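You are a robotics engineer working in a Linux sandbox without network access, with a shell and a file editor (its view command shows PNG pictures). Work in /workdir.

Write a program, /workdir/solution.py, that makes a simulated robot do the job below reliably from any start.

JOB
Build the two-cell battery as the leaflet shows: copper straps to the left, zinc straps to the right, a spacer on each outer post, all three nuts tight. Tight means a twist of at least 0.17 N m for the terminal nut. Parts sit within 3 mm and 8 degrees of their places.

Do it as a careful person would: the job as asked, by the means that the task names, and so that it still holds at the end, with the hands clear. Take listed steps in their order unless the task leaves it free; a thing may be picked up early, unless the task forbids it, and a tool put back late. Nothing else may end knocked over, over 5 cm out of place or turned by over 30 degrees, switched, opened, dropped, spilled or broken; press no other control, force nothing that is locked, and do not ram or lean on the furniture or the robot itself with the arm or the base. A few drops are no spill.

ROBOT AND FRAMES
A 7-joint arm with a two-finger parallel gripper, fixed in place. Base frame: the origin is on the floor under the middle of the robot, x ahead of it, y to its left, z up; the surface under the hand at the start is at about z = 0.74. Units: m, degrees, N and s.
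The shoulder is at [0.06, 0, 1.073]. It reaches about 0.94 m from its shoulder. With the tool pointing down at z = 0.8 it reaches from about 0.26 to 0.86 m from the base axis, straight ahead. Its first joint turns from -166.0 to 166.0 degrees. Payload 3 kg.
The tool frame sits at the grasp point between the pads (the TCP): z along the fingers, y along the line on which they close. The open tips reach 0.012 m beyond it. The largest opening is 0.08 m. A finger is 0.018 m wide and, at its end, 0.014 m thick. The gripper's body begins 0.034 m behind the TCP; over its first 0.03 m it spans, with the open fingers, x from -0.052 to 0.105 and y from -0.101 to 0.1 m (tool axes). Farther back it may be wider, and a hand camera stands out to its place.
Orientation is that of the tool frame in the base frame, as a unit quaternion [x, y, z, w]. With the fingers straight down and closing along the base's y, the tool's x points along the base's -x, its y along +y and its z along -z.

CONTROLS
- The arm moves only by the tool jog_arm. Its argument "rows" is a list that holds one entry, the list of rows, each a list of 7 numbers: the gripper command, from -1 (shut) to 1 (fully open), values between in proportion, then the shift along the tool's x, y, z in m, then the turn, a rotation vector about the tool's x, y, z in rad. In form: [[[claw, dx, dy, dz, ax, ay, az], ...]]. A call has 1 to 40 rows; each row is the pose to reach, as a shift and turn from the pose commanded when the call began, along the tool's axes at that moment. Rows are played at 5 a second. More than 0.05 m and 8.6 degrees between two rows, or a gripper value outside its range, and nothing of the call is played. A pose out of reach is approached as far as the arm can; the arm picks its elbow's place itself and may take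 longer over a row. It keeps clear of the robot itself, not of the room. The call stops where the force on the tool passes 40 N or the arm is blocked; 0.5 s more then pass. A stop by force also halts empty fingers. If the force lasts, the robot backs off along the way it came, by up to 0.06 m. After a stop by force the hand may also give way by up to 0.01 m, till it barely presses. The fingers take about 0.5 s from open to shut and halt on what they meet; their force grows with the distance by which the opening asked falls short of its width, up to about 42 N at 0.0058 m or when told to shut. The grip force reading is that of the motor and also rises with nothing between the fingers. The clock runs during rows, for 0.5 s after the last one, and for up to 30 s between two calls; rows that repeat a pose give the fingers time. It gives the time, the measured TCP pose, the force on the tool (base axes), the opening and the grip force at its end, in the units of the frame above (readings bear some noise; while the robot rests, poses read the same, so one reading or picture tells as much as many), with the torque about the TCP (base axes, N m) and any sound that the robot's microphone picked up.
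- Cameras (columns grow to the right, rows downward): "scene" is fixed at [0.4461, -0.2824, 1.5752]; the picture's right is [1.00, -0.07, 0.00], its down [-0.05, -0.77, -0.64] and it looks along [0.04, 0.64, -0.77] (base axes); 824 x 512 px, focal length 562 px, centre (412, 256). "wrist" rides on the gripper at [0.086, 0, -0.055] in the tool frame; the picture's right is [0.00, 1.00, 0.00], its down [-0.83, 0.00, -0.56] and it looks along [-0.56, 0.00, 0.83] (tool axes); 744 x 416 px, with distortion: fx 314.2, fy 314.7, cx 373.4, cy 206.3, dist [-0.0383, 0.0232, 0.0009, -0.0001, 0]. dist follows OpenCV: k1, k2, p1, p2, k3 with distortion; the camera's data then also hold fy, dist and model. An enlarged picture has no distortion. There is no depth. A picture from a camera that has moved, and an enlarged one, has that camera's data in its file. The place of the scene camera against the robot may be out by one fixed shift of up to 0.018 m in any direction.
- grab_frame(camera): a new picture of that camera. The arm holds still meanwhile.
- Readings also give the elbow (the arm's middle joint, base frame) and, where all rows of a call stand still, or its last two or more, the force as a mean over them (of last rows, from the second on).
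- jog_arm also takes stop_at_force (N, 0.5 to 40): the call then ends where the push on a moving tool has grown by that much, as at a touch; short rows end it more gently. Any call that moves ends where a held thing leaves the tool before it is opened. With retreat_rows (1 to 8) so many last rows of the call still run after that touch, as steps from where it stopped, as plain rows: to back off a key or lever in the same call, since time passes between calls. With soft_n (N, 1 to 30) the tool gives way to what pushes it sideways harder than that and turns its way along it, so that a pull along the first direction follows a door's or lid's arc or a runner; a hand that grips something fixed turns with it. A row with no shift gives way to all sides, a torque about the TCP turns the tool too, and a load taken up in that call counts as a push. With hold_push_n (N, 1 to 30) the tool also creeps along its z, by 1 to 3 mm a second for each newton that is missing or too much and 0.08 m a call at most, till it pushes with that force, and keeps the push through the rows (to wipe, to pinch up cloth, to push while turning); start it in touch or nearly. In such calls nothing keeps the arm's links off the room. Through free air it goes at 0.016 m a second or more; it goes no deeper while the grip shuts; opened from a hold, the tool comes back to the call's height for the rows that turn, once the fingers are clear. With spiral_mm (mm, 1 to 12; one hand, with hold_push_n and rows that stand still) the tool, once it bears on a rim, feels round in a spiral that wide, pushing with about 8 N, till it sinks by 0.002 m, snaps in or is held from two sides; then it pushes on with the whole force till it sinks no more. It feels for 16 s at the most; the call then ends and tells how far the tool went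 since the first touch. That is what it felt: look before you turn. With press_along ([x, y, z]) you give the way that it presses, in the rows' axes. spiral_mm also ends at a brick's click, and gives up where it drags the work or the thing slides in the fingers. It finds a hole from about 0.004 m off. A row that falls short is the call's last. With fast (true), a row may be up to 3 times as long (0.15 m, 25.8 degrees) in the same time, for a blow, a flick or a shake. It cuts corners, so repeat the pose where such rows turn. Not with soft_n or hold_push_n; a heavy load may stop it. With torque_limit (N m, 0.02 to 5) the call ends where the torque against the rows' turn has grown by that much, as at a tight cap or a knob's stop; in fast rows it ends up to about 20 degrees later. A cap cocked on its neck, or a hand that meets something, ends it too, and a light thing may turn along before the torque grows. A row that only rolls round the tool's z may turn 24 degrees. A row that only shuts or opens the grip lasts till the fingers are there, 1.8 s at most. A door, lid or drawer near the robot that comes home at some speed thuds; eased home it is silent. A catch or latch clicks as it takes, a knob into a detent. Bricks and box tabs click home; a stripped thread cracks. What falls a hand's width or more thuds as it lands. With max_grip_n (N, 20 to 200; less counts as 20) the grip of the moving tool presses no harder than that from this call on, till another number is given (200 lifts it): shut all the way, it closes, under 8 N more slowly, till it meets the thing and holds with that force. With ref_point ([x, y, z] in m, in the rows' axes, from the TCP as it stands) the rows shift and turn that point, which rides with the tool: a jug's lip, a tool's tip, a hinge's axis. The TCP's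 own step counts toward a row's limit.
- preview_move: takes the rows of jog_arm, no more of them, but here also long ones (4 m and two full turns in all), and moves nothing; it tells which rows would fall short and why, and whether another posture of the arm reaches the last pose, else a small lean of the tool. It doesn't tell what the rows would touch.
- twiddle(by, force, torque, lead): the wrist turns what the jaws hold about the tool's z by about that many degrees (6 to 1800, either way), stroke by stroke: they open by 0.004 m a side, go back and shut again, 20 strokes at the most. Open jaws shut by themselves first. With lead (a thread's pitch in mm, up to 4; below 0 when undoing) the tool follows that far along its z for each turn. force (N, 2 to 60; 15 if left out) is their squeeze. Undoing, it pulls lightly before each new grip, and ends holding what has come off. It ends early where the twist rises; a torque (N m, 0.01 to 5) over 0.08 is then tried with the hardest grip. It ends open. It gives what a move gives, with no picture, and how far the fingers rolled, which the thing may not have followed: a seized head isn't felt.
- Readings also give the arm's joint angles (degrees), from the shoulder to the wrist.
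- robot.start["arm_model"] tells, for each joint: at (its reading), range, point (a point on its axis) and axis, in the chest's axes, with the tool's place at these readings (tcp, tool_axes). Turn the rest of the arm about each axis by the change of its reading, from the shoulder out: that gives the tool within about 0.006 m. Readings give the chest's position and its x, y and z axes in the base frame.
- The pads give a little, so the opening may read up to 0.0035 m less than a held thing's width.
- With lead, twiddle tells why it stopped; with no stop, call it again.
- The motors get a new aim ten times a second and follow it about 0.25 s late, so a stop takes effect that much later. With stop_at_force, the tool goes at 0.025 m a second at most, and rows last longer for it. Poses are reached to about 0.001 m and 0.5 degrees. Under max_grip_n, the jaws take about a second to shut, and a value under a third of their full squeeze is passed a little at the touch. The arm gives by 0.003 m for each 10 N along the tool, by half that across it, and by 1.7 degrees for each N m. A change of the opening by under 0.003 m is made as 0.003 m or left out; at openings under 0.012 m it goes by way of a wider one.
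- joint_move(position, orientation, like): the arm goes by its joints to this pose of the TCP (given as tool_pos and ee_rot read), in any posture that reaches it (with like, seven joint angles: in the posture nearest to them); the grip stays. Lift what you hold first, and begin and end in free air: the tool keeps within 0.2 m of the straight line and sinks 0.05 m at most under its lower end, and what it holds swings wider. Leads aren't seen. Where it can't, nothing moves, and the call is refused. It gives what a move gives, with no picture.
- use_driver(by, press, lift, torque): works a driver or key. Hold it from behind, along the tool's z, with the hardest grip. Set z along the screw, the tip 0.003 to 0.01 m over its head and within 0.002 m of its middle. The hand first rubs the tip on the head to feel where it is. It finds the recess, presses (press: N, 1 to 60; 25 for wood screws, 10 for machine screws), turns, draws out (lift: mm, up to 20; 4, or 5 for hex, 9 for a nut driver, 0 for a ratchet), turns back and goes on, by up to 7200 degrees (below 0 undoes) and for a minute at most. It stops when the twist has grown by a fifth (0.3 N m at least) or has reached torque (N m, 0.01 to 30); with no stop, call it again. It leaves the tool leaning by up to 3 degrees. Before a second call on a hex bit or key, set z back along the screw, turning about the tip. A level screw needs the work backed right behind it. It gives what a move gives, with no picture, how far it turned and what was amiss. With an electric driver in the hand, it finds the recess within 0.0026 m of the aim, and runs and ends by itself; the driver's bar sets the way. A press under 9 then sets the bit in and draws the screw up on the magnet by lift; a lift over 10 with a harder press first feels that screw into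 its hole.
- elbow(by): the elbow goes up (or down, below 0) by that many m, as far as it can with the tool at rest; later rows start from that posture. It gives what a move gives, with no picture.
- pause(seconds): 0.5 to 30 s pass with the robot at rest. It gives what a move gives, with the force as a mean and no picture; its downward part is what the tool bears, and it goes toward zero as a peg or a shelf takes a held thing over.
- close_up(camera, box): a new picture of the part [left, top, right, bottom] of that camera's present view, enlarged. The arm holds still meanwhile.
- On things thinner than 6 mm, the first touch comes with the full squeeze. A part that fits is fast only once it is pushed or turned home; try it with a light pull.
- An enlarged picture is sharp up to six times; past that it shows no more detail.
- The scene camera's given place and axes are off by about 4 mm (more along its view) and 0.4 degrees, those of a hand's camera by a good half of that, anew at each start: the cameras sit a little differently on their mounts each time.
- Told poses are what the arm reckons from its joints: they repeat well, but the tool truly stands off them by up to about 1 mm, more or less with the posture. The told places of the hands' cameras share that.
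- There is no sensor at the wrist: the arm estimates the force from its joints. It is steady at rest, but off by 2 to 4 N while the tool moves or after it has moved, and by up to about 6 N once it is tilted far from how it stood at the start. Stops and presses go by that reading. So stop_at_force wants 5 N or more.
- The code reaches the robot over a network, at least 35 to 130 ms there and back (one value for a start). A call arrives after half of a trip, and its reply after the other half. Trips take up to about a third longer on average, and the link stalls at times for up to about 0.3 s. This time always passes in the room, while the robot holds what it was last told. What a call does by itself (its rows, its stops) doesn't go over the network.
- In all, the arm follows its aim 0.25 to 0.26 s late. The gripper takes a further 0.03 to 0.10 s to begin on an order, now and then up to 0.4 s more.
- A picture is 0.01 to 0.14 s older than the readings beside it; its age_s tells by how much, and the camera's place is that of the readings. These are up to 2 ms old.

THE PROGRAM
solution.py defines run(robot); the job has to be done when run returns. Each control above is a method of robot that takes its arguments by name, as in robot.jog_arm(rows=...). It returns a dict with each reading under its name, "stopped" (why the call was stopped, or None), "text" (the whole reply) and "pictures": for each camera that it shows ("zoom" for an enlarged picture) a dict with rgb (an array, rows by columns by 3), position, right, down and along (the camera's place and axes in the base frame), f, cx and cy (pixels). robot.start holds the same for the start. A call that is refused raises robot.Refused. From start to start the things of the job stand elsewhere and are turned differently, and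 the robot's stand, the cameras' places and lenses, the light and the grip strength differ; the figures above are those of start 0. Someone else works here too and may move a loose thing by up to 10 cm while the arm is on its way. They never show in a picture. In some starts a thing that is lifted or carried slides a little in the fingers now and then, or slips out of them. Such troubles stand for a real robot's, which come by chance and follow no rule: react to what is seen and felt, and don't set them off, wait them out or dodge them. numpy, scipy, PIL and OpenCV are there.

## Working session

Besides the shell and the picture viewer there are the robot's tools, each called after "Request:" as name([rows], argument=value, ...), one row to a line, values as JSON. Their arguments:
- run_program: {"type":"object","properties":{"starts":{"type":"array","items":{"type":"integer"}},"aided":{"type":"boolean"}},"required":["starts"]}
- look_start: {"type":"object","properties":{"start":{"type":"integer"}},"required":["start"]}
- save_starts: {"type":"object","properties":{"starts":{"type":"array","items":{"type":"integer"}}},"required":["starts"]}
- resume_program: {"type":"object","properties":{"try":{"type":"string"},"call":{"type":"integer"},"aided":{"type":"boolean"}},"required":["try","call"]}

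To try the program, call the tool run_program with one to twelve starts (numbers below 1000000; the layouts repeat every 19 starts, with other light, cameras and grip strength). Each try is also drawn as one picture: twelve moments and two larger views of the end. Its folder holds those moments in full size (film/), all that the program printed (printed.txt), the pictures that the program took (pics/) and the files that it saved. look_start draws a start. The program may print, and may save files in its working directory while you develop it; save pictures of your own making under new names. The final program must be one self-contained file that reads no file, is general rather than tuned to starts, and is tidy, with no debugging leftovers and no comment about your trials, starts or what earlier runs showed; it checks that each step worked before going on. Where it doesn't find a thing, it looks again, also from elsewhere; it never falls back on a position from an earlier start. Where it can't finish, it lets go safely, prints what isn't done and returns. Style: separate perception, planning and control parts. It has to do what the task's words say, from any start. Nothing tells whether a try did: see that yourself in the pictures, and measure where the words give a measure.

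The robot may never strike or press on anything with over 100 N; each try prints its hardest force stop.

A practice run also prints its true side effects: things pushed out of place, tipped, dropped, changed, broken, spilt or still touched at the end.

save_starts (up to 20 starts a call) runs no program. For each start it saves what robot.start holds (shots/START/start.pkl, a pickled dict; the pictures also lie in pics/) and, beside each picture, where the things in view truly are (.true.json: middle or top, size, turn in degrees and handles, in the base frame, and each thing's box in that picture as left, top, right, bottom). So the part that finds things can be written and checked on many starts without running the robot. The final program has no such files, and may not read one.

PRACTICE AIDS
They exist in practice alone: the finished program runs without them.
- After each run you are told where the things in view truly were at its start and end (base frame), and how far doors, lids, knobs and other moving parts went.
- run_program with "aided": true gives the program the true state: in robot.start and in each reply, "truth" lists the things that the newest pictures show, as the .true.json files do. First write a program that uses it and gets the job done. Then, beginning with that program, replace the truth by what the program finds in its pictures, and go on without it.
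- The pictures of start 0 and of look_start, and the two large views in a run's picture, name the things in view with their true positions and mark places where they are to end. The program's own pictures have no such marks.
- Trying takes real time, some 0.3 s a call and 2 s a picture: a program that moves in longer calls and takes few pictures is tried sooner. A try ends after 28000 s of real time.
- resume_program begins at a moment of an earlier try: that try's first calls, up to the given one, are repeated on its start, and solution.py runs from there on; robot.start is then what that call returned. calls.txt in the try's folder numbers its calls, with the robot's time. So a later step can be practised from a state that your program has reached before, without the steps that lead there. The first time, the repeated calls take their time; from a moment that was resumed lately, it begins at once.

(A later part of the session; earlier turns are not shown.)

```bash
cd /workdir/dev; cat src/40_planning.py src/45_grasps.py
```

```text
# ======================================================================================
# Planning: reach, clearance, routes, places to look from
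# ======================================================================================

SHOULDER = np.array([0.06, 0.0, 1.073])
ARM_STRETCH, WRIST_OFFSET, WRIST_TO_TOOL = 0.719, 0.088, 0.207
ROLL_MIDDLE, ROLL_RANGE = 45.0, 154.0
MOST_TILT = 56.0
WIDEST = 0.08
PAD_HALF, PAD_BACK, PAD_TIP = 0.009, -0.008, 0.012
CAMERA_MOUNT = pose((0.086, 0.0, -0.055), turn(EY, -34.2) @ turn(UP, 90.0))
FIELD_OF_VIEW = np.array([1.1, 0.62])
CARRY_Z = TABLE_Z + 0.14
BACK_OFF = 0.055

HAND = [Box("hand", (-0.022, -0.102, -0.060), (0.022, 0.102, -0.034)),
        Box("hand", (-0.031, -0.102, -0.105), (0.031, 0.102, -0.060)),
        Box("hand", (-0.052, -0.018, -0.090), (-0.022, 0.018, -0.044)),
        Box("hand", (0.070, -0.017, -0.110), (0.107, 0.017, -0.048)),
        Box("hand", (0.022, -0.017, -0.110), (0.070, 0.017, -0.075))]
WRIST = Tube("hand", 0.058, -0.26, -0.105)
HAND_POINTS = np.concatenate([box.hull(0.011) for box in HAND] + [WRIST.hull(0.02)])


def fingers(shut, wide):
    """Boxes that hold the fingers at all openings from shut to wide."""
    boxes = []
    for half, inner, outer, back, front in ((PAD_HALF, 0.0, 0.0145, PAD_BACK, PAD_TIP),
                                            (0.0100, 0.004, 0.022, -0.020, PAD_BACK),
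                                            (0.0110, 0.006, 0.028, -0.036, -0.020)):
        near, far = shut / 2 + inner, wide / 2 + outer
        boxes += [Box("hand", (-half, near, back), (half, far, front)),
                  Box("hand", (-half, -far, back), (half, -near, front))]
    return boxes


@cache
def finger_points(shut, wide, step):
    return np.concatenate([box.hull(step) for box in fingers(shut, wide)])


def hand_rotation(yaw, pitch=0.0):
    """Fingers down, camera looking along yaw; pitch swings the fingers that way too."""
    return turn(UP, yaw) @ turn(EY, -np.asarray(pitch, float)) @ np.diag([-1.0, 1.0, -1.0])


def azimuth(point):
    return bearing(point - SHOULDER)


def backed_off(T, distance=BACK_OFF):
    return T @ pose((0.0, 0.0, -distance))


def swing_and_yaw(T):
    """The hand's swing away from straight down, and its yaw within the wrist's range."""
    z = T[..., :3, 2]
    swing = unit(np.cross(z, UP)) * np.arccos(np.clip(-z[..., 2:], -1.0, 1.0))
    level = Rotation.from_rotvec(-swing).as_matrix() @ T[..., :3, :3]
    return swing, wrap(bearing(-level[..., 0]), azimuth(T[..., :3, 3]) + ROLL_MIDDLE)


def posture_cost(T, steady=False):
    """How awkward a stack of tool poses is for the arm; infinite if out of reach.

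    Where the hand has to be steady, its tilt counts double.
    """
    z, place = T[:, :3, 2], T[:, :3, 3]
    flange = place - WRIST_TO_TOOL * z - SHOULDER
    axial = (flange * z).sum(axis=1)
    radial = np.linalg.norm(flange - axial[:, None] * z, axis=1)
    spare = ARM_STRETCH - np.hypot(axial, radial - WRIST_OFFSET)
    roll = np.abs(swing_and_yaw(T)[1] - azimuth(place) - ROLL_MIDDLE)
    tilt = 180.0 - lean(T)
    cost = ((1 + steady) * (tilt / 35.0) ** 2 + 2.0 * np.maximum(1.0 - spare / 0.02, 0.0) ** 2
            + 0.2 * (roll / ROLL_RANGE) ** 2 + np.maximum(roll - 135.0, 0.0) / 15.0)
    cramped = (span(place, SHOULDER) < 0.25) | ((span(flange, 0.0) < 0.33) & (tilt > 35.0))
    barred = cramped | (spare < 0.002) | (roll > ROLL_RANGE) | (tilt > MOST_TILT)
    return np.where(barred, np.inf, cost)


def crowding(T, ground, shut, wide):
    """How tight it is for the hand at a stack of poses; infinite if it would hit."""
    tips = finger_points(shut, wide, 0.005)
    tight_tips = ground.headroom(T, tips) < [0.0002, 0.001, 0.0015, 0.0015, 0.0015]
    tight_body = ground.headroom(T, HAND_POINTS) < [0.0, 0.002, 0.005, 0.009, 0.014]
    cost = tight_tips @ [0.0, 1.0, 0.3, 0.1, 0.0] + tight_body @ [0.0, 0.0, 1.0, 0.4, 0.15]
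    return np.where(tight_tips[:, 0] | tight_body[:, 1], np.inf, cost)


def blend(start, goal, shares, turns):
    """Poses between two, with separate progress for the place and for the rotation."""
    (swing0, yaw0), (swing1, yaw1) = swing_and_yaw(start), swing_and_yaw(goal)
    swing = Rotation.from_rotvec(swing0 + np.outer(turns, swing1 - swing0)).as_matrix()
    place = start[:3, 3] + np.outer(shares, goal[:3, 3] - start[:3, 3])
    return pose(place, swing @ hand_rotation(yaw0 + turns * (yaw1 - yaw0)))


def route(start, goal, scene, ground, load=np.zeros((0, 3))):
    """Legs that go up, across and down, clear of all things. None if there is no way."""
    points = np.concatenate([HAND_POINTS, finger_points(0.0, WIDEST, 0.01), load])
    s = np.linspace(0.0, 1.0, 61)
    detour = apply(scene.table, (0.15, 0.0, 0.0)) - (start[:3, 3] + goal[:3, 3]) / 2
    ways = []
    for bow, (begin, end) in itertools.product((0.0, 0.5, 1.0), ((0, 1), (0, 0.5), (0.5, 1))):
        path = blend(start, goal, s, np.clip((s - begin) / (end - begin), 0.0, 1.0))
        path = shifted(path, bow * np.outer(np.sin(np.pi * s), detour * [1, 1, 0]))
        over_parts = CARRY_Z - apply(path, points)[..., 2].min(axis=1)
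        over_ground = 0.012 - ground.headroom(path, points)[:, 2]
        need = path[:, 2, 3] + np.maximum(over_parts, over_ground)
        need = np.minimum(np.maximum.accumulate(need), np.maximum.accumulate(need[::-1])[::-1])
        path[:, 2, 3] = np.maximum(need, path[:, 2, 3])
        if path[:, 2, 3].max() < 1.35 and np.isfinite(posture_cost(path[3:-3])).all():
            ways.append((path[:, 2, 3].max() + 0.05 * bow, len(ways), path))
            if over_ground.max() < over_parts.max() + 0.02:
                break
    if not ways:
        return None
    path = min(ways)[2]
    return [np.array([start, path[0]]), path, np.array([path[-1], goal])]


def vantage(point, distance, ground, yaw=None, slant=15.0):
    """A free tool pose from which the camera looks at the point, near that yaw and slant."""
    yaw = azimuth(point) if yaw is None else yaw
    turns, slants = grid(np.arange(-180.0, 180.0, 15.0), np.arange(0.0, 61.0, 7.5)).T
    eye = hand_rotation(yaw + turns, slants - 34.2) @ CAMERA_MOUNT[:3, :3]
    T = pose(point - distance * eye[..., 2], eye) @ invert(CAMERA_MOUNT)
    cost = 0.3 * posture_cost(T) + np.abs(turns) / 40.0 + np.abs(slants - slant) / 10.0
    points = np.concatenate([HAND_POINTS, finger_points(0.0, WIDEST, 0.01)])
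    cost[ground.headroom(T, points)[:, -1] < 0.02] = np.inf
    return T[cost.argmin()] if np.isfinite(cost.min()) else None


# ======================================================================================
# Planning: where the parts belong, and how to hold them
# ======================================================================================

@dataclass
class Seat:
    """A part's place in the base's frame.

    Post is the x of the stud that it goes over, early how far above its place it is let go.
    """
    name: str
    shape: Shape
    pose: np.ndarray
    post: float = None
    early: float = 0.0


def leaflet_steps():
    """The seats, in the leaflet's order. A nut's seat is the start of its thread."""
    cells = (("left", -POST_PITCH / 2), ("right", POST_PITCH / 2))
    posts = (("left", -POST_PITCH), ("middle", 0.0), ("right", POST_PITCH))
    floor, layer = BASE_TOP + JAR.body.floor, SPACER.body.high

    def in_cells(shape, z, strap=0):
        return [Seat(f"{side} {shape.name}", shape, pose((x, 0.0, z), turn(UP, 90.0 - 90.0 * strap)),
                     x + strap * STRAP_REACH if strap else None) for side, x in cells]

    def on_posts(shape, heights, early=0.0):
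        return [Seat(f"{side} {shape.name}", shape, pose((x, 0.0, FLANGE_TOP + z)), x, early)
                for (side, x), z in zip(posts, heights) if z is not None]

    return [*in_cells(JAR, BASE_TOP), *in_cells(SLEEVE, floor, strap=-1), *in_cells(POT, floor),
            *on_posts(SPACER, (layer, None, 0.0), early=0.004),
            *in_cells(ROD, floor + POT.body.floor, strap=1),
            *on_posts(NUT, [2 * layer + THREAD] * 3)]


FINGER_GAP = 0.005
TURNS = pose(rotation=turn(UP, np.arange(0.0, 360.0, 15.0)))
DETOUR_COST = 6.0


@dataclass
class Transfer:
    """Takes a part to a target pose. Grip is the tool's pose in the part's frame."""
    part: Thing
    grip: np.ndarray = None
    target: np.ndarray = None
    cost: float = np.inf


def openings(shape):
    """The jaws' opening on the part, and just clear of it."""
    return 2 * shape.body.radius, min(2 * (shape.body.radius + FINGER_GAP), WIDEST)


@cache
def grips(shape):
    """Tool poses that hold a part across its body, and their costs, the best first."""
    body, tilts = shape.body, np.r_[10, 20, 30, 38, 45, 52, 60, 90, 128, 135, 142, 160]
    pitch, depth, offset = grid(np.r_[0, tilts, -tilts, 180],
                                np.array([3.5, 5.5, 8, 10.5, 13, 18, 26, 36, 48]) / 1000,
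                                np.array([0, 3, -3, 6, -6, 8.5, -8.5]) / 1000).T
    sin, cos = np.abs(heading(90.0 - pitch)[:, :2].T)
    inset = depth - PAD_HALF * sin - (PAD_TIP - PAD_BACK) / 2 * cos
    z = np.where(np.abs(pitch) <= 90, body.high - inset, body.low + inset)
    tools = backed_off(pose(np.column_stack([offset, 0 * z, z]), hand_rotation(0.0, pitch)),
                       (PAD_TIP + PAD_BACK) / 2)
    line = apply(invert(tools), grid([-0.0012, 0.0012], [0.0], steps(body.low, body.high, 0.0005)))
    on_pad = (np.abs(line[..., 0]) < PAD_HALF) & (line[..., 2] > PAD_BACK) & (
        line[..., 2] < PAD_TIP - 0.001)
    height = body.high - body.low
    held = on_pad.reshape(len(tools), 2, -1).mean(axis=2).min(axis=1) * height / min(height, 0.017)
    cost = (6.0 * np.maximum(1.0 - held, 0.0) ** 2 + 80.0 * np.abs(offset) + 10.0 * depth
            + 0.4 * (pitch % 180 != 0))
    return [(tools[k], cost[k]) for k in np.argsort(cost) if held[k] > 0.35]


def fouls_hand(shape, tools):
    """Which of a stack of grips have some of the part in the way of the hand."""
    shut, wide = openings(shape)
    points = apply(invert(tools), shape.hull)
    in_way = np.zeros(points.shape[:2], bool)
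    for box in HAND + fingers(shut + 0.0025, wide):
        beside = (points[..., :2] < np.subtract(box.low[:2], 0.001)) | (
            points[..., :2] > np.add(box.high[:2], 0.001))
        in_way |= ~beside.any(axis=2) & (points[..., 2] < box.high[2] + 0.0005)
    return in_way.any(axis=1)


def blindness(shape, tools):
    """The cost of a stack of grips from which the camera sees little of the part's lug."""
    marks = np.concatenate([shape.lug.ring(radius, z, 6)[0] for radius, z in (
        (shape.lug.radius, shape.lug.high), (0.003, shape.lug.low - 0.012))])
    in_hand, eye = apply(invert(tools), marks), CAMERA_MOUNT[:3, 3]
    seen = apply(invert(CAMERA_MOUNT), in_hand)
    hidden = (np.abs(seen[..., :2]) > seen[..., 2:] * FIELD_OF_VIEW).any(axis=2)
    points = in_hand.reshape(-1, 3)
    for box in fingers(*[openings(shape)[0]] * 2):
        hidden |= box.blocks(points, unit(eye - points)).reshape(hidden.shape)
    askew = wrap(bearing(apply(tools, eye)))
    return np.where(hidden.mean(axis=1) > 0.5, np.inf, 5.0 * hidden.mean(axis=1) + (askew / 90) ** 2)


def hand_cost(tools, shape, ground, cost):
    """Adds how tight it is to come to a stack of tool poses and to leave them."""
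    cost = cost.copy()
    for distance, weight in ((0.0, 1.0), (0.02, 0.2), (BACK_OFF, 0.2)):
        open_ = np.isfinite(cost)
        if open_.any():
            back = backed_off(tools[open_], distance)
            cost[open_] += weight * crowding(back, ground, *openings(shape))
    return cost


def levelled(T):
    """The turn about a part's axis after which its y axis is level."""
    return pose(rotation=turn(UP, bearing(T[2, :3]) if lean(T) > 5 else 0.0))


def plan_transfer(part, targets, ground, keep_yaw=False):
    """The best way to take a part to one of the targets.

    The part may end turned about its axis unless keep_yaw is set; then there is one target.
    """
    shape, best = part.shape, Transfer(part)
    turns = levelled(part.pose) @ TURNS
    ends = targets @ turns if keep_yaw else targets
    for grip, flaw in grips(shape):
        if flaw >= best.cost:
            break
        at_part, at_end = part.pose @ turns @ grip, ends @ grip
        take, put = posture_cost(at_part), posture_cost(at_end, steady=True)

        def totals():
            return flaw + take + (put if keep_yaw else put.min())

        if totals().min() >= best.cost:
            continue
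        take[fouls_hand(shape, grip[None] if shape.round else turns @ grip) | np.isinf(take)] = np.inf
        if keep_yaw:
            take += blindness(shape, turns @ grip)
        take[totals() >= best.cost] = np.inf
        take = hand_cost(at_part, shape, ground, take)
        put[flaw + put + (take if keep_yaw else take.min()) >= best.cost] = np.inf
        put = hand_cost(at_end, shape, ground, put)
        k = totals().argmin()
        if totals()[k] < best.cost:
            end = ends[k if keep_yaw else put.argmin()]
            best = Transfer(part, turns[k] @ grip, end @ invert(turns[k]), totals()[k])
    return best


def plan_seating(part, seat_pose, ground):
    if part.shape.round:
        return plan_transfer(part, seat_pose @ TURNS, ground)
    return plan_transfer(part, seat_pose, ground, keep_yaw=True)


def free_spot(scene, ground):
    """The most open place on the table that is within easy reach."""
    depth, width = scene.table_size
    spots = apply(scene.table, grid(np.arange(0.09, depth, 0.02),
                                    np.arange(0.05 - width / 2, width / 2 - 0.05, 0.02), [TABLE_Z]))
    radii = np.arange(0.0, 0.15, 0.01)
    around = (heading(np.arange(0.0, 360.0, 10.0))[:, None] * radii[:, None])
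    heights = ground.height(spots[:, None, None] + around, level=2) - TABLE_Z
    room = np.where(heights > 0.002, radii + 0.5 * np.maximum(0.06 - heights, 0.0), 0.15)
    room = np.where((heights[..., :6] > 0.002).any(axis=(1, 2)), -1.0, room.min(axis=(1, 2)))
    return spots[np.argmax(room - np.maximum(np.abs(span(spots, SHOULDER) - 0.5) - 0.1, 0.0))]


def resting_on(spot, shape, tilt):
    """Poses of a part that is set down on a spot with some tilt, turned any way."""
    R = turn(EY, tilt)
    return pose(spot - UP * (shape.hull @ R[2]).min()) @ TURNS @ pose(rotation=R)


def plan_regrasp(part, scene, ground):
    """The best way to set a part down in the open: upright, or else on its side."""
    spot = free_spot(scene, ground)
    tilts = [(0.0,), (12.0, -12.0)] + ([(90.0, -90.0)] if part.shape.round else [])
    for choice in tilts:
        targets = np.concatenate([resting_on(spot, part.shape, tilt) for tilt in choice])
        transfer = plan_transfer(part, targets, ground)
        if np.isfinite(transfer.cost):
            break
    transfer.cost += DETOUR_COST
    return transfer


def plan_set_down(load, scene):
    """Where in the open a part can be set down as the hand holds it now."""
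    ground = Ground(scene)
    spot = free_spot(scene, ground)
    targets = np.concatenate([resting_on(spot, load.shape, tilt)
                              for tilt in (0.0, 30.0, -30.0, 90.0, -90.0)])
    hand = np.r_[HAND_POINTS, finger_points(*openings(load.shape), 0.005)]
    fall = np.maximum(TABLE_Z - apply(targets @ invert(load.pose), hand)[..., 2].min(axis=1), 0.0)
    targets = shifted(targets, np.outer(fall, UP))
    cost = posture_cost(targets @ invert(load.pose)) + lean(targets) / 10.0 + 200.0 * fall
    return targets[cost.argmin()]


def plan_twiddle(foot):
    """The upright grip on a nut on its stud, with the wrist wound back for long strokes."""
    return pose(foot + (NUT.body.high + PAD_TIP - 0.009) * UP,
                hand_rotation(azimuth(foot) + ROLL_MIDDLE + ROLL_RANGE / 2))


def on_base(part, base):
    return bool((BASE.body.distance(apply(invert(base) @ part.pose, part.shape.hull) * [1, 1, 0])
                 < 0.001).any())


def sits(part, seat, base):
    """Whether a part is on its seat, well within what the job allows."""
    off = invert(base @ seat.pose) @ part.pose
    play = part.shape.lug is None and seat.post is not None
    aside = span(apply(off, [np.zeros(3), 2 * part.shape.middle]), 0.0).max()
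    low = -THREAD if part.shape is NUT else 0.0
    yaw = bearing(off[:3, 0]) if part.shape.lug else 0.0
    return bool(aside < (0.003 if play else 0.0023) and low - 0.003 < off[2, 3] < 0.003
                and lean(off) < 6.0 and abs(yaw) < 5.0)
```

```bash
cd /workdir/dev; cat src/50_arm.py src/60_lookout.py
```

```text
# ======================================================================================
# Control: the arm and its camera
# ======================================================================================

TOUCH, GRIP, FIRM_GRIP, HARDEST_GRIP = 8.0, 22.0, 60.0, 200.0


class Setback(Exception):
    """A step went wrong in a way that a new look and another try may mend."""


class Stuck(Exception):
    """The job cannot go on."""


def paced(leg, stride):
    """Poses along a leg, a row apart, that start and end gently."""
    distance, angle = separation(leg[:-1], leg[1:])
    effort = np.r_[0.0, np.cumsum(np.maximum(distance / stride, angle / 7.0) + 1e-9)]
    if effort[-1] < 0.002:
        return leg[:0]
    count = int(np.ceil(effort[-1]))
    pace = np.ones(1) if effort[-1] < 0.3 else np.r_[0.3, 0.7, np.ones(count - 1), 0.7, 0.3]
    marks = np.minimum(np.cumsum(pace) / pace.sum(), 1.0) * effort[-1]
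    place = np.column_stack([np.interp(marks, effort, leg[:, k, 3]) for k in range(3)])
    return pose(place, Slerp(effort, Rotation.from_matrix(leg[:, :3, :3]))(marks).as_matrix())


class Arm:
    """Moves the tool through poses in the base frame, and takes pictures.

    Tool is the measured pose and load the held part, in the tool's frame. Aim stands for the
    commanded pose; it is drawn toward the measured one, so that errors do not add up.
    """

    def __init__(self, robot):
        self.robot = robot
        self.camera = Camera()
        self.note(robot.start)
        self.aim = self.tool
        self.opening = WIDEST
        self.load = None
        lens = robot.start["pictures"]["wrist"]
        self.lens = lens["f"], np.array([lens["cx"], lens["cy"]])
        self.picture_size = np.array(lens["rgb"].shape[1::-1])

    def note(self, reply):
        self.tool = pose(reply["tool_pos"], Rotation.from_quat(reply["ee_rot"]).as_matrix())
        self.width = reply["width"]
        self.wrist = reply["joint angles"][-1]
        self.twist = reply["moment"][2]
        return reply["stopped"] or ""

    def rows(self, poses):
        relative = invert(self.aim) @ poses
        claw = np.full(len(poses), np.clip(2.0 * self.opening / WIDEST - 1.0, -1.0, 1.0))
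        turns = Rotation.from_matrix(relative[:, :3, :3]).as_rotvec()
        return [np.column_stack([claw, relative[:, :3, 3], turns]).tolist()]

    def holding(self, place, lift=0.0):
        """The tool's pose that has the load at a place, or that much above it."""
        return shifted(place, lift * UP) @ invert(self.load.pose)

    def has_lowered(self, place):
        return self.tool[2, 3] - self.holding(place)[2, 3] < 0.0025

    def play(self, poses, **options):
        """Plays poses as rows. Gives the reason if the arm stopped on the way."""
        while len(poses):
            count = np.argmax(np.r_[separation(self.aim, poses[:40])[1] > 120.0, True])
            batch, poses, width = poses[:count], poses[count:], self.width
            stopped = self.note(self.robot.jog_arm(rows=self.rows(batch), **options))
            distance, angle = separation(self.tool, batch[-1])
            astray = distance > 0.002 or angle > 1.5
            self.aim = self.tool if stopped or astray else midway(batch[-1], self.tool)
            if self.load and ("left the tool" in stopped or self.width < 0.001):
                self.load = None
                raise Setback("the part slipped out of the fingers")
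            if self.load and abs(self.width - width) > 0.003:
                raise Setback("the part has turned in the fingers")
            if stopped or distance > 0.01 or angle > 5.0:
                return stopped or "the pose was not reached"
        return None

    def move(self, goal, stride=0.03, **options):
        return self.play(paced(np.array([self.aim, goal]), stride), **options)

    def feel(self, goal):
        """Moves slowly, and stops at a touch."""
        return self.move(goal, stride=0.005, stop_at_force=TOUCH)

    def creep(self, goal):
        """Moves so slowly that a touch stays light."""
        return self.move(goal, stride=0.001, stop_at_force=TOUCH)

    def hover(self, goal):
        """Trims the pose till the tool is at the goal as nearly as it can be."""
        for _ in range(2):
            distance, angle = separation(self.tool, goal)
            if distance + 0.0005 * angle > 0.0006:
                self.play(np.r_[paced(np.array([self.aim, goal]), 0.01), goal[None]])

    def grope(self):
        """Presses the load down lightly, and feels round for the way in."""
        self.play(np.array([self.aim] * 10), hold_push_n=5.0, spiral_mm=3.0,
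                  press_along=(-UP @ self.aim[:3, :3]).tolist())
        self.aim = self.tool

    def follow(self, legs):
        up, across, down = legs
        rows = np.concatenate([paced(up, 0.02), paced(across, 0.035), paced(down, 0.025)])
        stopped = self.play(rows)
        if stopped:
            raise Setback(f"the arm stopped on its way: {stopped}")

    def open(self, opening):
        self.opening, self.load = opening, None
        self.play(self.aim[None])

    def shut(self, force):
        self.opening = 0.0
        self.play(self.aim[None], max_grip_n=force)

    def twiddle(self, angle, torque):
        """Runs a nut along its thread. Tells whether the twist rose to the torque."""
        lead = float(1000 * np.sign(angle) * THREAD_LEAD)
        stopped = self.note(self.robot.twiddle(by=angle, force=15.0, torque=torque, lead=lead))
        self.aim = self.tool
        self.open(openings(NUT)[1])
        return "twist" in stopped

    def wrench(self, torque):
        """Turns a nut in small steps till it bears the torque. Gives the twist that it bore.

        The twist counts from the reading with the fingers open, at the same pose.
        """
        self.shut(HARDEST_GRIP)
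        free = self.twist
        for _ in range(30):
            self.play(self.aim @ pose(rotation=turn(UP, [1.0, 2.0, 3.0, 3.0])))
            if self.twist - free > torque:
                break
        strained = self.twist
        self.open(openings(NUT)[1])
        return strained - self.twist

    def wind_to(self, wrist):
        """Rolls the tool till the last joint has that angle."""
        rolls = pose(rotation=turn(UP, np.linspace(0.0, wrist - self.wrist, 9)))
        self.play(paced(self.aim @ rolls, 0.01))

    def look(self, points=None):
        """A picture that is enlarged to hold the given points, or else the whole view."""
        low, high = np.zeros(2), self.picture_size
        if points is not None:
            local = apply(invert(self.tool @ CAMERA_MOUNT), points)
            uv = local[:, :2] / np.maximum(local[:, 2:], 0.01) * self.lens[0] + self.lens[1]
            uv = np.clip(uv, 0, self.picture_size)
            size = np.clip(np.ptp(uv, axis=0) + 40, self.picture_size / 6, self.picture_size)
            low = np.clip((uv.min(axis=0) + uv.max(axis=0) - size) / 2, 0, high - size)
            high = low + size
        reply = self.robot.close_up(camera="wrist", box=[float(v) for v in (*low, *high)])
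        corners = [grid(*zip(np.add(box.low, -0.0007), np.add(box.high, 0.0007)))
                   for box in fingers(self.width, self.width)]
        return View(reply["pictures"]["zoom"], self.camera, [apply(self.tool, c) for c in corners])


# ======================================================================================
# Control: keeping track of the scene
# ======================================================================================

KIT = {BLOCK: 1, BOARD: 1, SLEEVE: 2, POT: 2, ROD: 2, NUT: 3, SPACER: 2, JAR: 2}


class Lookout:
    """Moves the camera about and keeps the scene up to date.

    Mirages are the places where a close look did not find the thing that was thought there.
    """

    def __init__(self, arm):
        self.arm = arm
        self.scene = None
        self.base = None
        self.mirages = []

    def travel(self, goal, ground=None):
        load = self.arm.load
        points = apply(load.pose, load.shape.hull) if load else np.zeros((0, 3))
        legs = route(self.arm.aim, goal, self.scene, ground or Ground(self.scene), points)
        if legs is None:
            raise Setback("there is no clear way")
        self.arm.follow(legs)

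    def views_of(self, points, distance, yaws):
        """Whole views of some points, from those sides that the arm can get to."""
        ground, views = Ground(self.scene), []
        self.arm.opening = WIDEST
        for point, yaw in zip(points, yaws):
            goal = vantage(point, distance, ground, yaw)
            if goal is not None:
                with suppress(Setback):
                    self.travel(goal, ground)
                    views.append(self.arm.look())
        return views

    def sweep(self, turned=0.0):
        """Views that together show all of the table that the arm can reach."""
        table, side = self.scene.table, 0.27 * self.scene.table_size[1]
        points = [(x, y * side, TABLE_Z + 0.02) for x, y in (
            (0.15, -1), (0.15, 0), (0.15, 1), (0.38, 1), (0.38, 0), (0.38, -1))]
        return self.views_of(apply(table, points), 0.36, [bearing(table[:3, 0]) + turned] * 6)

    def overview(self, direction):
        """From high up: the table, the light's colour and the leaflet."""
        high = pose(SHOULDER + 0.42 * heading(direction) + 0.18 * UP, hand_rotation(direction, -8))
        shares = np.linspace(0.0, 1.0, 20)
        self.arm.play(paced(blend(self.arm.aim, high, shares, shares), 0.04))
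        view = self.arm.look()
        self.arm.camera.cast = np.median(view.tint[blue_pixels(view)], axis=0)
        scene = find_table([view])
        leaflet = scene and scene.table_size.min() > 0.5 and find_leaflet([view], scene)
        if leaflet:
            scene.things.append(leaflet)
            self.scene = scene

    def find_base(self, views):
        """Finds the base, and looks at it from three sides to calibrate the camera."""
        fits = search(BASE, views, self.scene, count=3)
        if not fits:
            return []
        base, more = Thing(BASE, fits[0].pose, settled=True), []
        ground = Ground(replace(self.scene, things=[*self.scene.things, base]))
        middle = base.pose[:3, 3]
        for turned in (-85.0, 0.0, 85.0):
            with suppress(Setback):
                self.travel(pose(middle + 0.23 * UP, hand_rotation(azimuth(middle) + turned)), ground)
                more.append(self.arm.look())
        base.pose = calibrate(self.arm.camera, base.pose, more)
        if base.pose is not None:
            self.scene.things.append(base)
            self.base = base
        return more

    def missing(self):
        return {shape: count - len(self.scene.all(shape)) for shape, count in KIT.items()
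                if count > len(self.scene.all(shape))}

    def review(self, views, near=None):
        """Drops what the views show to be gone, and searches them for what is missing."""
        scene = self.scene
        for thing in [t for t in scene.things if t.shape in KIT and not t.settled]:
            fit = locate(thing.shape, thing.pose, views, scene.besides(thing))
            if fit.seen > 0.6 and fit.quality < FAIR:
                scene.things.remove(thing)
            elif fit.seen > 0.6:
                thing.pose = fit.pose
        for anyhow in (False, True):
            for shape, count in self.missing().items():
                for fit in search(shape, views, scene, near, anyhow and shape in PARTS, 2 * count + 2):
                    refuted = fit.quality < 0.65 and any(
                        span(fit.pose[:3, 3], place) < 0.01 for place in self.mirages)
                    if count and not refuted and not clashes(shape, fit.pose[None], scene)[0]:
                        scene.things.append(Thing(shape, fit.pose))
                        count -= 1

    def survey(self):
        """Finds the table, the base and all the parts."""
        table = find_table([View(self.arm.robot.start["pictures"]["scene"], Camera())])
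        middle = apply(table.table, table.table_size[0] / 2 * EX) if table else self.arm.aim[:3, 3]
        for turned in (0.0, -15.0, 15.0, -40.0, 40.0):
            if not self.scene:
                self.overview(azimuth(middle) + turned)
        if not self.scene:
            raise Stuck("the table and the leaflet are not to be seen")
        self.take_stock()
        if not self.base:
            raise Stuck("the base is not to be seen")

    def take_stock(self):
        """Looks over the whole table, from other sides too while something is missing."""
        for turned in (0.0, 70.0, -60.0):
            views = self.sweep(turned)
            if views and not self.base:
                views += self.find_base(views)
            if views and self.base:
                self.review(views)
                if not self.missing():
                    return

    def look_around(self, point, hunch):
        """After trouble at some point: looks there, and all over if that isn't enough.

        The hunch is a part on its seat, where a lost one may have come to rest.
        """
        point = np.r_[point[:2], TABLE_Z + 0.03]
        views = self.views_of([point] * 2, 0.3, azimuth(point) + np.array([-30.0, 60.0]))
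        if views:
            self.review(views, near=(point, 0.22))
        if views and hunch.shape in self.missing() and span(point, hunch.pose[:3, 3]) < 0.04:
            fit = locate(hunch.shape, hunch.pose, views, self.scene.besides())
            if fit.quality > FAIR + 0.1 and fit.seen > 0.3:
                self.scene.things.append(Thing(hunch.shape, fit.pose))
        if self.missing():
            self.take_stock()

    def inspect(self, thing):
        """Takes a close look at a thing from where the hand is."""
        view = self.arm.look(apply(thing.pose, thing.shape.hull))
        fit = locate(thing.shape, thing.pose, [view], self.scene.besides(thing))
        if fit.quality < FAIR or fit.seen < 0.1:
            self.scene.things.remove(thing)
            self.mirages.append(thing.pose[:3, 3])
            raise Setback(f"the {thing.shape.name} is not where it should be")
        thing.pose = fit.pose

    def inspect_load(self, post=None):
        """Finds how the part sits in the fingers. Gives how far the post is off its place."""
        arm, load = self.arm, self.arm.load
        points = apply(arm.tool @ load.pose, load.shape.hull)
        if post is not None:
            points = np.r_[points, apply(post, POST.hull[POST.hull[:, 2] > FLANGE_TOP + 0.004])]
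        view = arm.look(points)
        fit = locate_held(load.shape, arm.tool, load.pose, view, self.scene.besides())
        hold = invert(arm.tool) @ fit.pose
        if fit.quality < FAIR or separation(invert(hold), invert(load.pose))[0] > 0.011:
            raise Setback("the part is not where it was gripped")
        load.pose = hold
        if post is None:
            return np.zeros(3)
        return locate_post(post, view, [*self.scene.besides(self.base), (load.shape, fit.pose)])
```

```bash
cd /workdir/dev; cat src/70_job.py; cat harness.py; cat build.py edit.py sum.sh lg.sh
```

```text
# ======================================================================================
# Control: the job
# ======================================================================================

TRIES = 12
SNUG, TIGHT, TIGHTEST = 0.15, 0.22, 0.30


class Builder:
    """Fills the seats one after another, and checks each before it goes on."""

    def __init__(self, robot):
        self.arm = Arm(robot)
        self.lookout = Lookout(self.arm)
        self.todo = leaflet_steps()

    @property
    def scene(self):
        return self.lookout.scene

    @property
    def base(self):
        return self.lookout.base.pose

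    def build(self):
        self.lookout.survey()
        while self.todo:
            self.persist(self.todo[0])
            self.todo.pop(0)

    def persist(self, seat):
        """Works on a seat till it is filled, and recovers from setbacks."""
        for _ in range(TRIES):
            try:
                if self.fill(seat):
                    return
            except Setback as setback:
                print(f"{seat.name}: {setback}")
                place = self.arm.tool[:3, 3]
                if not self.free_hand():
                    self.lookout.look_around(place, Thing(seat.shape, self.base @ seat.pose))
        raise Stuck(f"the {seat.name} did not work out")

    def fill(self, seat):
        """Brings a part to the seat, or on its way there. Tells whether the step is done."""
        transfer, direct = self.choose(seat)
        part = transfer.part
        as_planned = self.approach(transfer)
        if not sits(part, seat, self.base):
            if not as_planned:
                return False
            self.pick(transfer)
            if not direct:
                self.set_down(transfer.target)
                return False
            part = self.put(transfer.target, seat)
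            self.lookout.inspect(part)
        part.settled = sits(part, seat, self.base) and (
            seat.shape is not NUT or self.tighten(part, seat))
        return part.settled

    def choose(self, seat):
        """The easiest transfer for a seat, and whether it goes straight there.

        A part that lies on the base is in the way, so it goes first.
        """
        target = shifted(self.base @ seat.pose, seat.early * UP)
        options = []
        for part in [thing for thing in self.scene.all(seat.shape) if not thing.settled]:
            ground = Ground(self.scene, [part])
            options.append((plan_seating(part, target, ground), True))
            if options[-1][0].cost > (1e6 if part.regrasped else DETOUR_COST):
                options.append((plan_regrasp(part, self.scene, ground), False))
        options = [option for option in options if np.isfinite(option[0].cost)]
        if not options:
            raise Setback("there is none that the hand can get at")
        return min(options, key=lambda option: (not on_base(option[0].part, self.base),
                                                option[0].cost))

    def approach(self, transfer):
        """Takes a close look at the part. Tells whether the plan for it still holds."""
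        planned = transfer.part.pose @ transfer.grip
        self.arm.opening = WIDEST
        self.lookout.travel(backed_off(planned))
        self.lookout.inspect(transfer.part)
        distance, angle = separation(planned, transfer.part.pose @ transfer.grip)
        return distance < 0.005 and angle < 8.0

    def pick(self, transfer):
        arm, part = self.arm, transfer.part
        grasp = part.pose @ transfer.grip
        across, arm.opening = openings(part.shape)
        arm.play(np.array([backed_off(grasp)] * 3))
        if arm.feel(grasp):
            raise Setback("the hand met something on its way to the part")
        arm.shut(GRIP if part.shape.body.bore > 0.01 else FIRM_GRIP)
        if abs(arm.width - across) > 0.004:
            raise Setback("the fingers missed the part")
        self.scene.things.remove(part)
        arm.load = Thing(part.shape, invert(transfer.grip))

    def carry_over(self, target):
        """Brings the held part over a target. Gives how far it is above it."""
        lift = CARRY_Z - apply(target, self.arm.load.shape.hull)[:, 2].min()
        self.lookout.travel(self.arm.holding(target, lift))
        return lift

    def put(self, target, seat):
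        """Carries the held part to its seat and lets go of it there."""
        arm = self.arm
        lift = self.carry_over(target)
        for _ in range(3):
            self.lookout.inspect_load()
            arm.hover(arm.holding(target, lift))
            if seat.post is not None:
                self.thread(target, self.base @ pose(seat.post * EX))
            elif not arm.feel(arm.holding(target, 0.014)):
                arm.hover(arm.holding(target, 0.014))
                arm.creep(arm.holding(target))
            if arm.has_lowered(target):
                return self.release(shifted(target, -seat.early * UP))
            arm.move(at_height(arm.aim, arm.holding(target, lift)[2, 3]), stride=0.01)
        raise Setback("the part does not go down")

    def thread(self, target, post):
        """Lowers the held part with its hole over the stud, as far as it will go."""
        arm, lug = self.arm, self.arm.load.shape.lug
        level = apply(post, STUD_TOP * UP)[2] - target[2, 3] - (lug.low if lug else 0.0)
        if arm.feel(arm.holding(target, level + 0.016)):
            return
        target = shifted(target, self.lookout.inspect_load(post))
        arm.hover(arm.holding(target, level + 0.003))
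        if arm.creep(arm.holding(target)) and not arm.has_lowered(target):
            arm.grope()

    def set_down(self, target):
        """Puts the held part on the table, by touch."""
        arm = self.arm
        lift = self.carry_over(target)
        with suppress(Setback):
            self.lookout.inspect_load()
        arm.hover(arm.holding(target, lift))
        if not arm.feel(arm.holding(target, 0.006)):
            arm.hover(arm.holding(target, 0.006))
            arm.creep(arm.holding(target, -0.006))
        part = self.release(target)
        part.regrasped = True
        self.lookout.inspect(part)

    def release(self, place):
        arm, part = self.arm, Thing(self.arm.load.shape, place)
        self.scene.things.append(part)
        arm.open(openings(part.shape)[1])
        arm.feel(backed_off(arm.aim, 0.03))
        arm.opening = WIDEST
        arm.move(backed_off(arm.aim, BACK_OFF - 0.03))
        return part

    def tighten(self, nut, seat):
        """Runs the nut down. Tells whether it is tight and has come down on the straps."""
        arm, home = self.arm, apply(self.base @ seat.pose, -THREAD * UP)
        for _ in range(5):
            with self.hand_at(nut, home):
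                risen = arm.twiddle(1800.0, SNUG)
            if nut.pose[2, 3] - home[2] < (0.002 if risen else 0.001):
                with self.hand_at(nut, home):
                    twist = arm.wrench(TIGHTEST)
                if twist > TIGHT:
                    return True
        return False

    @contextmanager
    def hand_at(self, nut, home):
        """Has the open fingers round a nut on its stud; then draws back and looks at the nut."""
        arm, grasp = self.arm, plan_twiddle(np.r_[home[:2], nut.pose[2, 3]])
        arm.opening = openings(NUT)[1]
        self.lookout.travel(backed_off(grasp, 0.03))
        if arm.feel(grasp):
            raise Setback("the hand met something on its way to the nut")
        wrist = arm.wrist
        yield
        nut.pose = shifted(nut.pose, (arm.tool - grasp)[2, 3] * UP)
        arm.feel(backed_off(arm.aim, 0.03))
        arm.wind_to(wrist)
        self.lookout.inspect(nut)

    def free_hand(self):
        """Sets down what the hand holds and draws back. Tells whether a part was set down."""
        arm = self.arm
        with suppress(Setback):
            if arm.load:
                self.set_down(plan_set_down(arm.load, self.scene))
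                return True
        with suppress(Setback):
            if arm.load:
                arm.feel(at_height(arm.aim, TABLE_Z))
        arm.open(min(arm.width + 2 * FINGER_GAP, WIDEST))
        arm.feel(backed_off(arm.aim, 0.03))
        return False

    def withdraw(self):
        if self.scene:
            self.free_hand()
            self.arm.move(at_height(self.arm.aim, max(self.arm.aim[2, 3], TABLE_Z + 0.25)))


def run(robot):
    builder = Builder(robot)
    try:
        builder.build()
    except (Stuck, robot.Refused) as trouble:
        print(f"Stopped: {trouble}")
    builder.withdraw()
    if builder.todo:
        print("Not done:", ", ".join(seat.name for seat in builder.todo))
    else:
        print("The battery is built and its three nuts are tight.")
"""Development wrapper: logs calls, saves views, logs fits against the truth."""
import sys,time,pickle,cv2,numpy as np,os,resource,traceback
sys.path.insert(0,'/workdir/dev')
cv2.setNumThreads(1)
np.set_printoptions(precision=4,suppress=True,linewidth=200)
OUT=sys.stdout
DROP={}; MOCK=None
class Spy:
    def __init__(s,robot): s.r=robot; s.start=robot.start; s.Refused=robot.Refused; s.n=0; s.last=robot.start; s.truth=robot.start.get('truth'); s.t=robot.start['t']; s.armed=False; s.rng=np.random.default_rng(int(abs(sum(robot.start['joint angles']))*10)+int(robot.start['pictures']['wrist']['f']*100))
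    def __getattr__(s,name):
        f=getattr(s.r,name)
        def call(**kw):
            if name=='jog_arm' and s.armed and len(kw)==1 and len(kw['rows'][0])>8:
                s.armed=False; rows=kw['rows'][0]; w=s.last['width']
                far=np.linalg.norm(np.array(rows)[:,1:4],axis=1)
                k=int(np.argmax(far>min(s.rng.choice([.04,.07,.10,.125,.125,.16,.25]),far.max()-1e-6)))
                k=min(k,len(rows)-4); claw=min(1,2*(w+.012)/.08-1)
                print('INJECT at',far[k].round(3))
                r=f(rows=[rows[:k]+[[claw]+x[1:] for x in rows[k:k+3]]+[[-1]+rows[k+2][1:]]*3]); s.n+=1; s.last=r
                r=dict(r); r['stopped']='the held thing left the tool'; return r
            r=f(**kw); s.n+=1
            if 'tool_pos' in r: s.last=r
            if r.get('truth'): s.truth=r['truth']
            if name not in('close_up','preview_move'):
                o={k:v for k,v in kw.items() if k!='rows'}
                extra={k:v for k,v in r.items() if k not in STD}
                o.pop('press_along',0)
                print('#%d %s n=%d %s t=%.0f p=%s F=%s M=%.2f g=%.0f w=%.4f j=%s %s %s'%(s.n,name[:3],len(kw.get('rows',[[]])[0]),o or '',r['t'],r['tool_pos'],r['wrist_force'],r['moment'][2],r['grip_force'],r['width'],[round(j) for j in r['joint angles']],'STOP '+r['stopped'] if r['stopped'] else '',extra or ''))
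            return r
        return call
STD={'stopped','text','t','tool_pos','ee_rot','wrist_force','moment','width','grip_force','joint angles','elbow','chest position','chest axes','pictures','truth','scene','wrist','mean force',"joints allow a turn about the tool's z of"}
TN={'jar':'battery jar','copper sleeve':'copper sleeve','porous pot':'porous pot','zinc rod':'zinc rod','spacer':'spacer washer','nut':'terminal nut','parts board':'parts board','rod block':'rod block','leaflet':'leaflet'}
def mm(v): return '['+' '.join('%.1f'%(1000*x) for x in v)+']'
def setup(M,robot):
    sys.stdout=open('log.txt','w',buffering=1)
    spy=Spy(robot); look=M.Arm.look; count=[0]
    def logged(self,points=None):
        v=look(self,points); v.name='v%03d'%count[0]; count[0]+=1
        cv2.imwrite(v.name+'.png',v.rgb[:,:,::-1],[cv2.IMWRITE_PNG_COMPRESSION,1])
        pickle.dump(dict(position=v.told[:3,3],right=v.told[:3,0],down=v.told[:3,1],along=v.told[:3,2],f=v.f,cx=v.centre[0]+.5,cy=v.centre[1]+.5,tp=self.tool[:3,3],tR=self.tool[:3,:3],w=self.width,truth=spy.truth,seat=self.camera.seat,cast=self.camera.cast),open(v.name+'.pkl','wb'))
        print('#%d look %s f=%.0f'%(spy.n,v.name,v.f)); return v
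    M.Arm.look=logged
    def versus(shape,T):
        c=[t for t in spy.truth or [] if t['name']==TN.get(shape.name)]
        if not c: return ''
        P=M.apply(T,shape.hull); mid=(P.min(0)+P.max(0))/2
        if shape.lug and M.lean(T)<10: mid=M.apply(T,(shape.hull.min(0)+shape.hull.max(0))/2)
        t=min(c,key=lambda t:np.linalg.norm(mid-t['centre']))
        s='TRUTH d=%s tilt %s'%(mm(mid-t['centre']),t['tilt'])
        if shape.lug: s+=' dyaw %.1f'%M.wrap(M.bearing(T[:3,0])-t['yaw']-(180 if shape is M.SLEEVE else 0))
        return s
    depth=[0]; fits=[]
    def traced(name):
        f=getattr(M,name)
        def g(*a,**k):
            depth[0]+=1
            try: r=f(*a,**k)
            finally: depth[0]-=1
            if depth[0]==0:
                shape=a[0]
                if name=='search':
                    print('  search',shape.name,'anyhow' if len(a)>4 and a[4] else '',' | '.join('q%.2f s%.1f %s l%.0f %s'%(x.quality,x.seen,x.pose[:3,3].round(3),M.lean(x.pose),versus(shape,x.pose)) for x in r[:5]))
                elif name!='calibrate':
                    guess,views=(a[1]@a[2],[a[3]]) if name=='locate_held' else (a[1],a[2])
                    d=M.invert(guess)@r.pose
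                    fits.append((name,shape.name,[v.name for v in views],guess,r.pose,r.quality,r.seen,[(s.name,T) for s,T in (k.get('others') or (a[-1] if name!='fit_shape' else []))]))
                    pickle.dump(fits,open('fits.pkl','wb'))
                    print('  %s %s q%.2f s%.2f moved %s rot %s lean %.1f %s'%(name,shape.name,r.quality,r.seen,mm(M.apply(r.pose,shape.middle)-M.apply(guess,shape.middle)),np.degrees(M.Rotation.from_matrix(d[:3,:3]).as_rotvec()).round(1),M.lean(r.pose),versus(shape,r.pose)))
            return r
        setattr(M,name,g)
    for n in('search','locate','locate_held','fit_shape','calibrate'): traced(n)
    choose=M.Builder.choose
    def chosen(self,seat):
        sc=self.scene
        pickle.dump(dict(table=sc.table,size=sc.table_size,things=[(t.shape.name,t.pose) for t in sc.things],settled=[t.settled for t in sc.things],seat=self.arm.camera.seat,cast=self.arm.camera.cast),open('scene.pkl' if not os.path.exists('scene.pkl') else 'scene_%d.pkl'%spy.n,'wb'))
        out=choose(self,seat); t,direct=out; a,b=t.part.pose@t.grip,t.target@t.grip
        print('== %s %s cost %.1f depth %.4f off %.4f tilt %.0f/%.0f roll %.0f/%.0f r %.2f at %s  [%s]'%(seat.name,'direct' if direct else 'STAGE',t.cost,t.part.shape.body.high-t.grip[2,3]+.012,M.span(t.grip[:3,3],0),180-M.lean(a),180-M.lean(b),*[M.swing_and_yaw(x)[1]-M.azimuth(x[:3,3]) for x in (a,b)],M.span(a[:3,3],M.SHOULDER),t.part.pose[:3,3].round(3),usage()))
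        return out
    M.Builder.choose=chosen
    sits=M.sits
    def sat(part,seat,base):
        r=sits(part,seat,base); off=M.invert(base@seat.pose)@part.pose
        if sys._getframe(1).f_code.co_name!='fill': return r
        print('  SITS' if r else '  NOT SEATED',seat.name,mm(off[:3,3]),'lean %.1f yaw %.1f'%(M.lean(off),M.bearing(off[:3,0]) if part.shape.lug else 0)); return r
    M.sits=sat
    pick=M.Builder.pick; done=set()
    def picked(self,transfer):
        pick(self,transfer); seat=self.todo[0].name
        if seat not in done and spy.rng.random()<DROP.get(transfer.part.shape.name,0): spy.armed=True
        done.add(seat)
    M.Builder.pick=picked
    wrench=M.Arm.wrench
    def wrenched(self,t):
        r=wrench(self,t); print('  WRENCH %.2f'%r); return r
    M.Arm.wrench=wrenched
    if MOCK:
        tighten=M.Builder.tighten
        M.Builder.tighten=lambda self,nut,seat: tighten(self,nut,seat) if seat.name in MOCK else True
    def say(*a):
        print('!!',*a); print(*a,file=OUT)
    M.print=say
    return spy
T0=time.time()
def usage():
    u=resource.getrusage(resource.RUSAGE_SELF); return 'real %.0f cpu %.0f s %.0f MB'%(time.time()-T0,u.ru_utime+u.ru_stime,u.ru_maxrss/1024)
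def run(M,robot):
    spy=setup(M,robot)
    try: M.run(spy)
    except Exception:
        traceback.print_exc(file=sys.stdout); raise
    finally: print('END',usage()); print(usage(),'sim',spy.last['t'],file=OUT)
import glob
src=''.join(open(f).read() for f in sorted(glob.glob('/workdir/dev/src/*.py'))).rstrip()+'\n'
open('/workdir/dev/main.py','w').write(src)
def sub(f,a,b,n=1):
    p='/workdir/dev/src/'+f; s=open(p).read(); assert s.count(a)>=1,(f,a)
    if n==1: assert s.count(a)==1,(f,a,s.count(a))
    open(p,'w').write(s.replace(a,b))
#!/bin/bash
# sum.sh run... : plans and setbacks in brief
for r in "$@"; do echo "--- $r"; awk '/^== /{printf "%s%s%s", (n++?" | ":""), substr($2,1,1) substr($3,1,3), ($0~/STAGE/?"*":"")} /hold_push/{printf " GROPE"} /^!! /{printf " <%s>", substr($0,index($0,":")+2,28)} /locate_held/{h++} /^== /{h=0} /locate_held/&&h>2{printf "+"} END{print ""}' runs/$r/log.txt; done
#!/bin/bash
# lg.sh run from-pattern nlines : compact log excerpt
grep -A$3 -m1 -E "$2" runs/$1/log.txt | sed -e "s/{'stop_at_force': 8.0}/feel/" -e 's/ j=\[[^]]*\]//' -e 's/STOP stopped in/STOP/' -e 's/: the force on the tool changed by as much.*/ touch/' -e 's/, / /g' | cut -c1-${4:-170}
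```

```bash
cd /workdir; ls runs | tail -30; for r in runs/015* runs/016*; do echo $r; cut -c1-260 $r/log.txt | head -40; done
```

```text
009_start12
009_start14
009_start5
009_start7
009_start9
010_start19
010_start21
010_start22
010_start23
010_start24
010_start25
010_start27
010_start29
011_start19
011_start23
012_start0
013_start38
013_start39
013_start43
013_start47
013_start50
013_start56
014_start10
014_start2
014_start3
014_start4
014_start6
014_start8
015_start4
016_start8
runs/015_start4
yaw -28.0
t: 800.9
tool_pos: [0.4924, 0.5213, 0.87]
ee_rot: [-0.455, 0.891, 0.006, 0.007]
wrist_force: [0.0, -0.6, 2.0]
mean force: [0.01, -0.61, 2.27]
moment: [0.1, -0.3, 0.29]
width: 0.0346
grip_force: 0.0
joint angles: [38.0, 36.6, 14.0, 97.9, -11.0, 45.9, 2.7]
elbow: [0.2471, 0.1709, 1.279]
joints allow a turn about the tool's z of: [150.0, -230.0]
chest position: [0.0, 0.0, 1.0728]
chest axes: [[1.0, 0.0, 0.0], [0.0, 1.0, 0.0], [0.0, 0.0, 1.0]]
yaw 69.0
0 g 35 M 0.09 0.15 0.17 borne -0.02  j7 -136.2 -134.2 -133.8 yaw 66.0
1 g 35 M 0.18 0.20 0.20 borne 0.00  j7 -133.8 -131.9 -131.4 yaw 64.0
2 g 35 M 0.22 0.24 0.22 borne 0.02  j7 -131.4 -129.5 -129.5 yaw 62.0
3 g 35 M 0.21 0.27 0.24 borne 0.03  j7 -129.5 -127.1 -127.1 yaw 59.0
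4 g 35 M 0.21 0.31 0.26 borne 0.05  j7 -127.1 -124.8 -124.7 yaw 57.0
5 g 34 M 0.26 0.26 0.20 borne 0.06  j7 -124.7 -122.3 -122.3 yaw 54.0
6 g 35 M 0.21 0.28 0.20 borne 0.08  j7 -122.3 -120.4 -120.4 yaw 52.0
7 g 35 M 0.23 0.19 0.15 borne 0.04  j7 -120.4 -118.1 -118.1 yaw 49.0
8 g 35 M 0.14 0.22 0.15 borne 0.07  j7 -118.1 -115.9 -115.6 yaw 47.0
9 g 35 M 0.17 0.20 0.15 borne 0.05  j7 -115.6 -113.3 -113.3 yaw 44.0
10 g 35 M 0.17 0.26 0.18 borne 0.08  j7 -113.3 -110.9 -110.9 yaw 42.0
11 g 35 M 0.17 0.23 0.17 borne 0.06  j7 -110.9 -108.9 -108.6 yaw 39.0
12 g 35 M 0.16 0.33 0.22 borne 0.11  j7 -108.6 -106.6 -106.0 yaw 37.0
13 g 35 M 0.21 0.30 0.17 borne 0.13  j7 -106.1 -104.2 -104.2 yaw 35.0
14 g 35 M 0.18 0.31 0.20 borne 0.11  j7 -104.2 -102.2 -101.7 yaw 33.0
15 g 35 M 0.13 0.27 0.13 borne 0.14  j7 -101.7 -99.9 -99.9 yaw 32.0
16 g 35 M 0.13 0.25 0.11 borne 0.14  j7 -99.9 -97.6 -97.2 yaw 31.0
17 g 35 M 0.05 0.18 0.09 borne 0.09  j7 -97.2 -95.4 -94.9 yaw 30.0
18 g 35 M 0.07 0.20 0.10 borne 0.10  j7 -94.9 -92.6 -92.6 yaw 30.0
19 g 35 M 0.10 0.18 0.11 borne 0.07  j7 -92.6 -90.6 -90.2 yaw 30.0
20 g 35 M 0.03 0.11 0.05 borne 0.06  j7 -90.2 -88.5 -88.4 yaw 30.0
21 g 34 M 0.05 0.10 -0.03 borne 0.13  j7 -88.4 -86.3 -85.8 yaw 30.0
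22 g 35 M -0.06 0.16 0.01 borne 0.15  j7 -85.8 -84.0 -83.5 yaw 29.0
23 g 35 M 0.00 0.18 -0.01 borne 0.19  j7 -83.5 -81.7 -81.2 yaw 28.0
24 g 35 M -0.04 0.18 0.02 borne 0.16  j7 -81.2 -79.5 -79.5 yaw 27.0
runs/016_start8
yaw 179.0 [0.4582  0.41565 0.86655]
medium from -169.0 178.0(0.14 w22.0) 177.0(0.11 w22.0) 175.0(0.10 w22.0) 174.0(0.07 w22.0) t 874.7
fast from 175.0 174.0(0.04 w22.0) 172.0(-0.02 w22.0) 171.0(0.14 w22.0) 170.0(0.05 w22.0) t 948.1
slow from 171.0 169.0(0.08 w22.0) 167.0(0.05 w22.0) t 1068.9
shallow from 168.0 168.0(0.02 w21.7) 167.0(0.01 w21.7) 167.0(0.10 w21.7) t 1147.7
deep from 167.0 167.0(0.05 w21.7) 166.0(0.00 w22.0) 166.0(0.04 w22.0) t 1225.5
```

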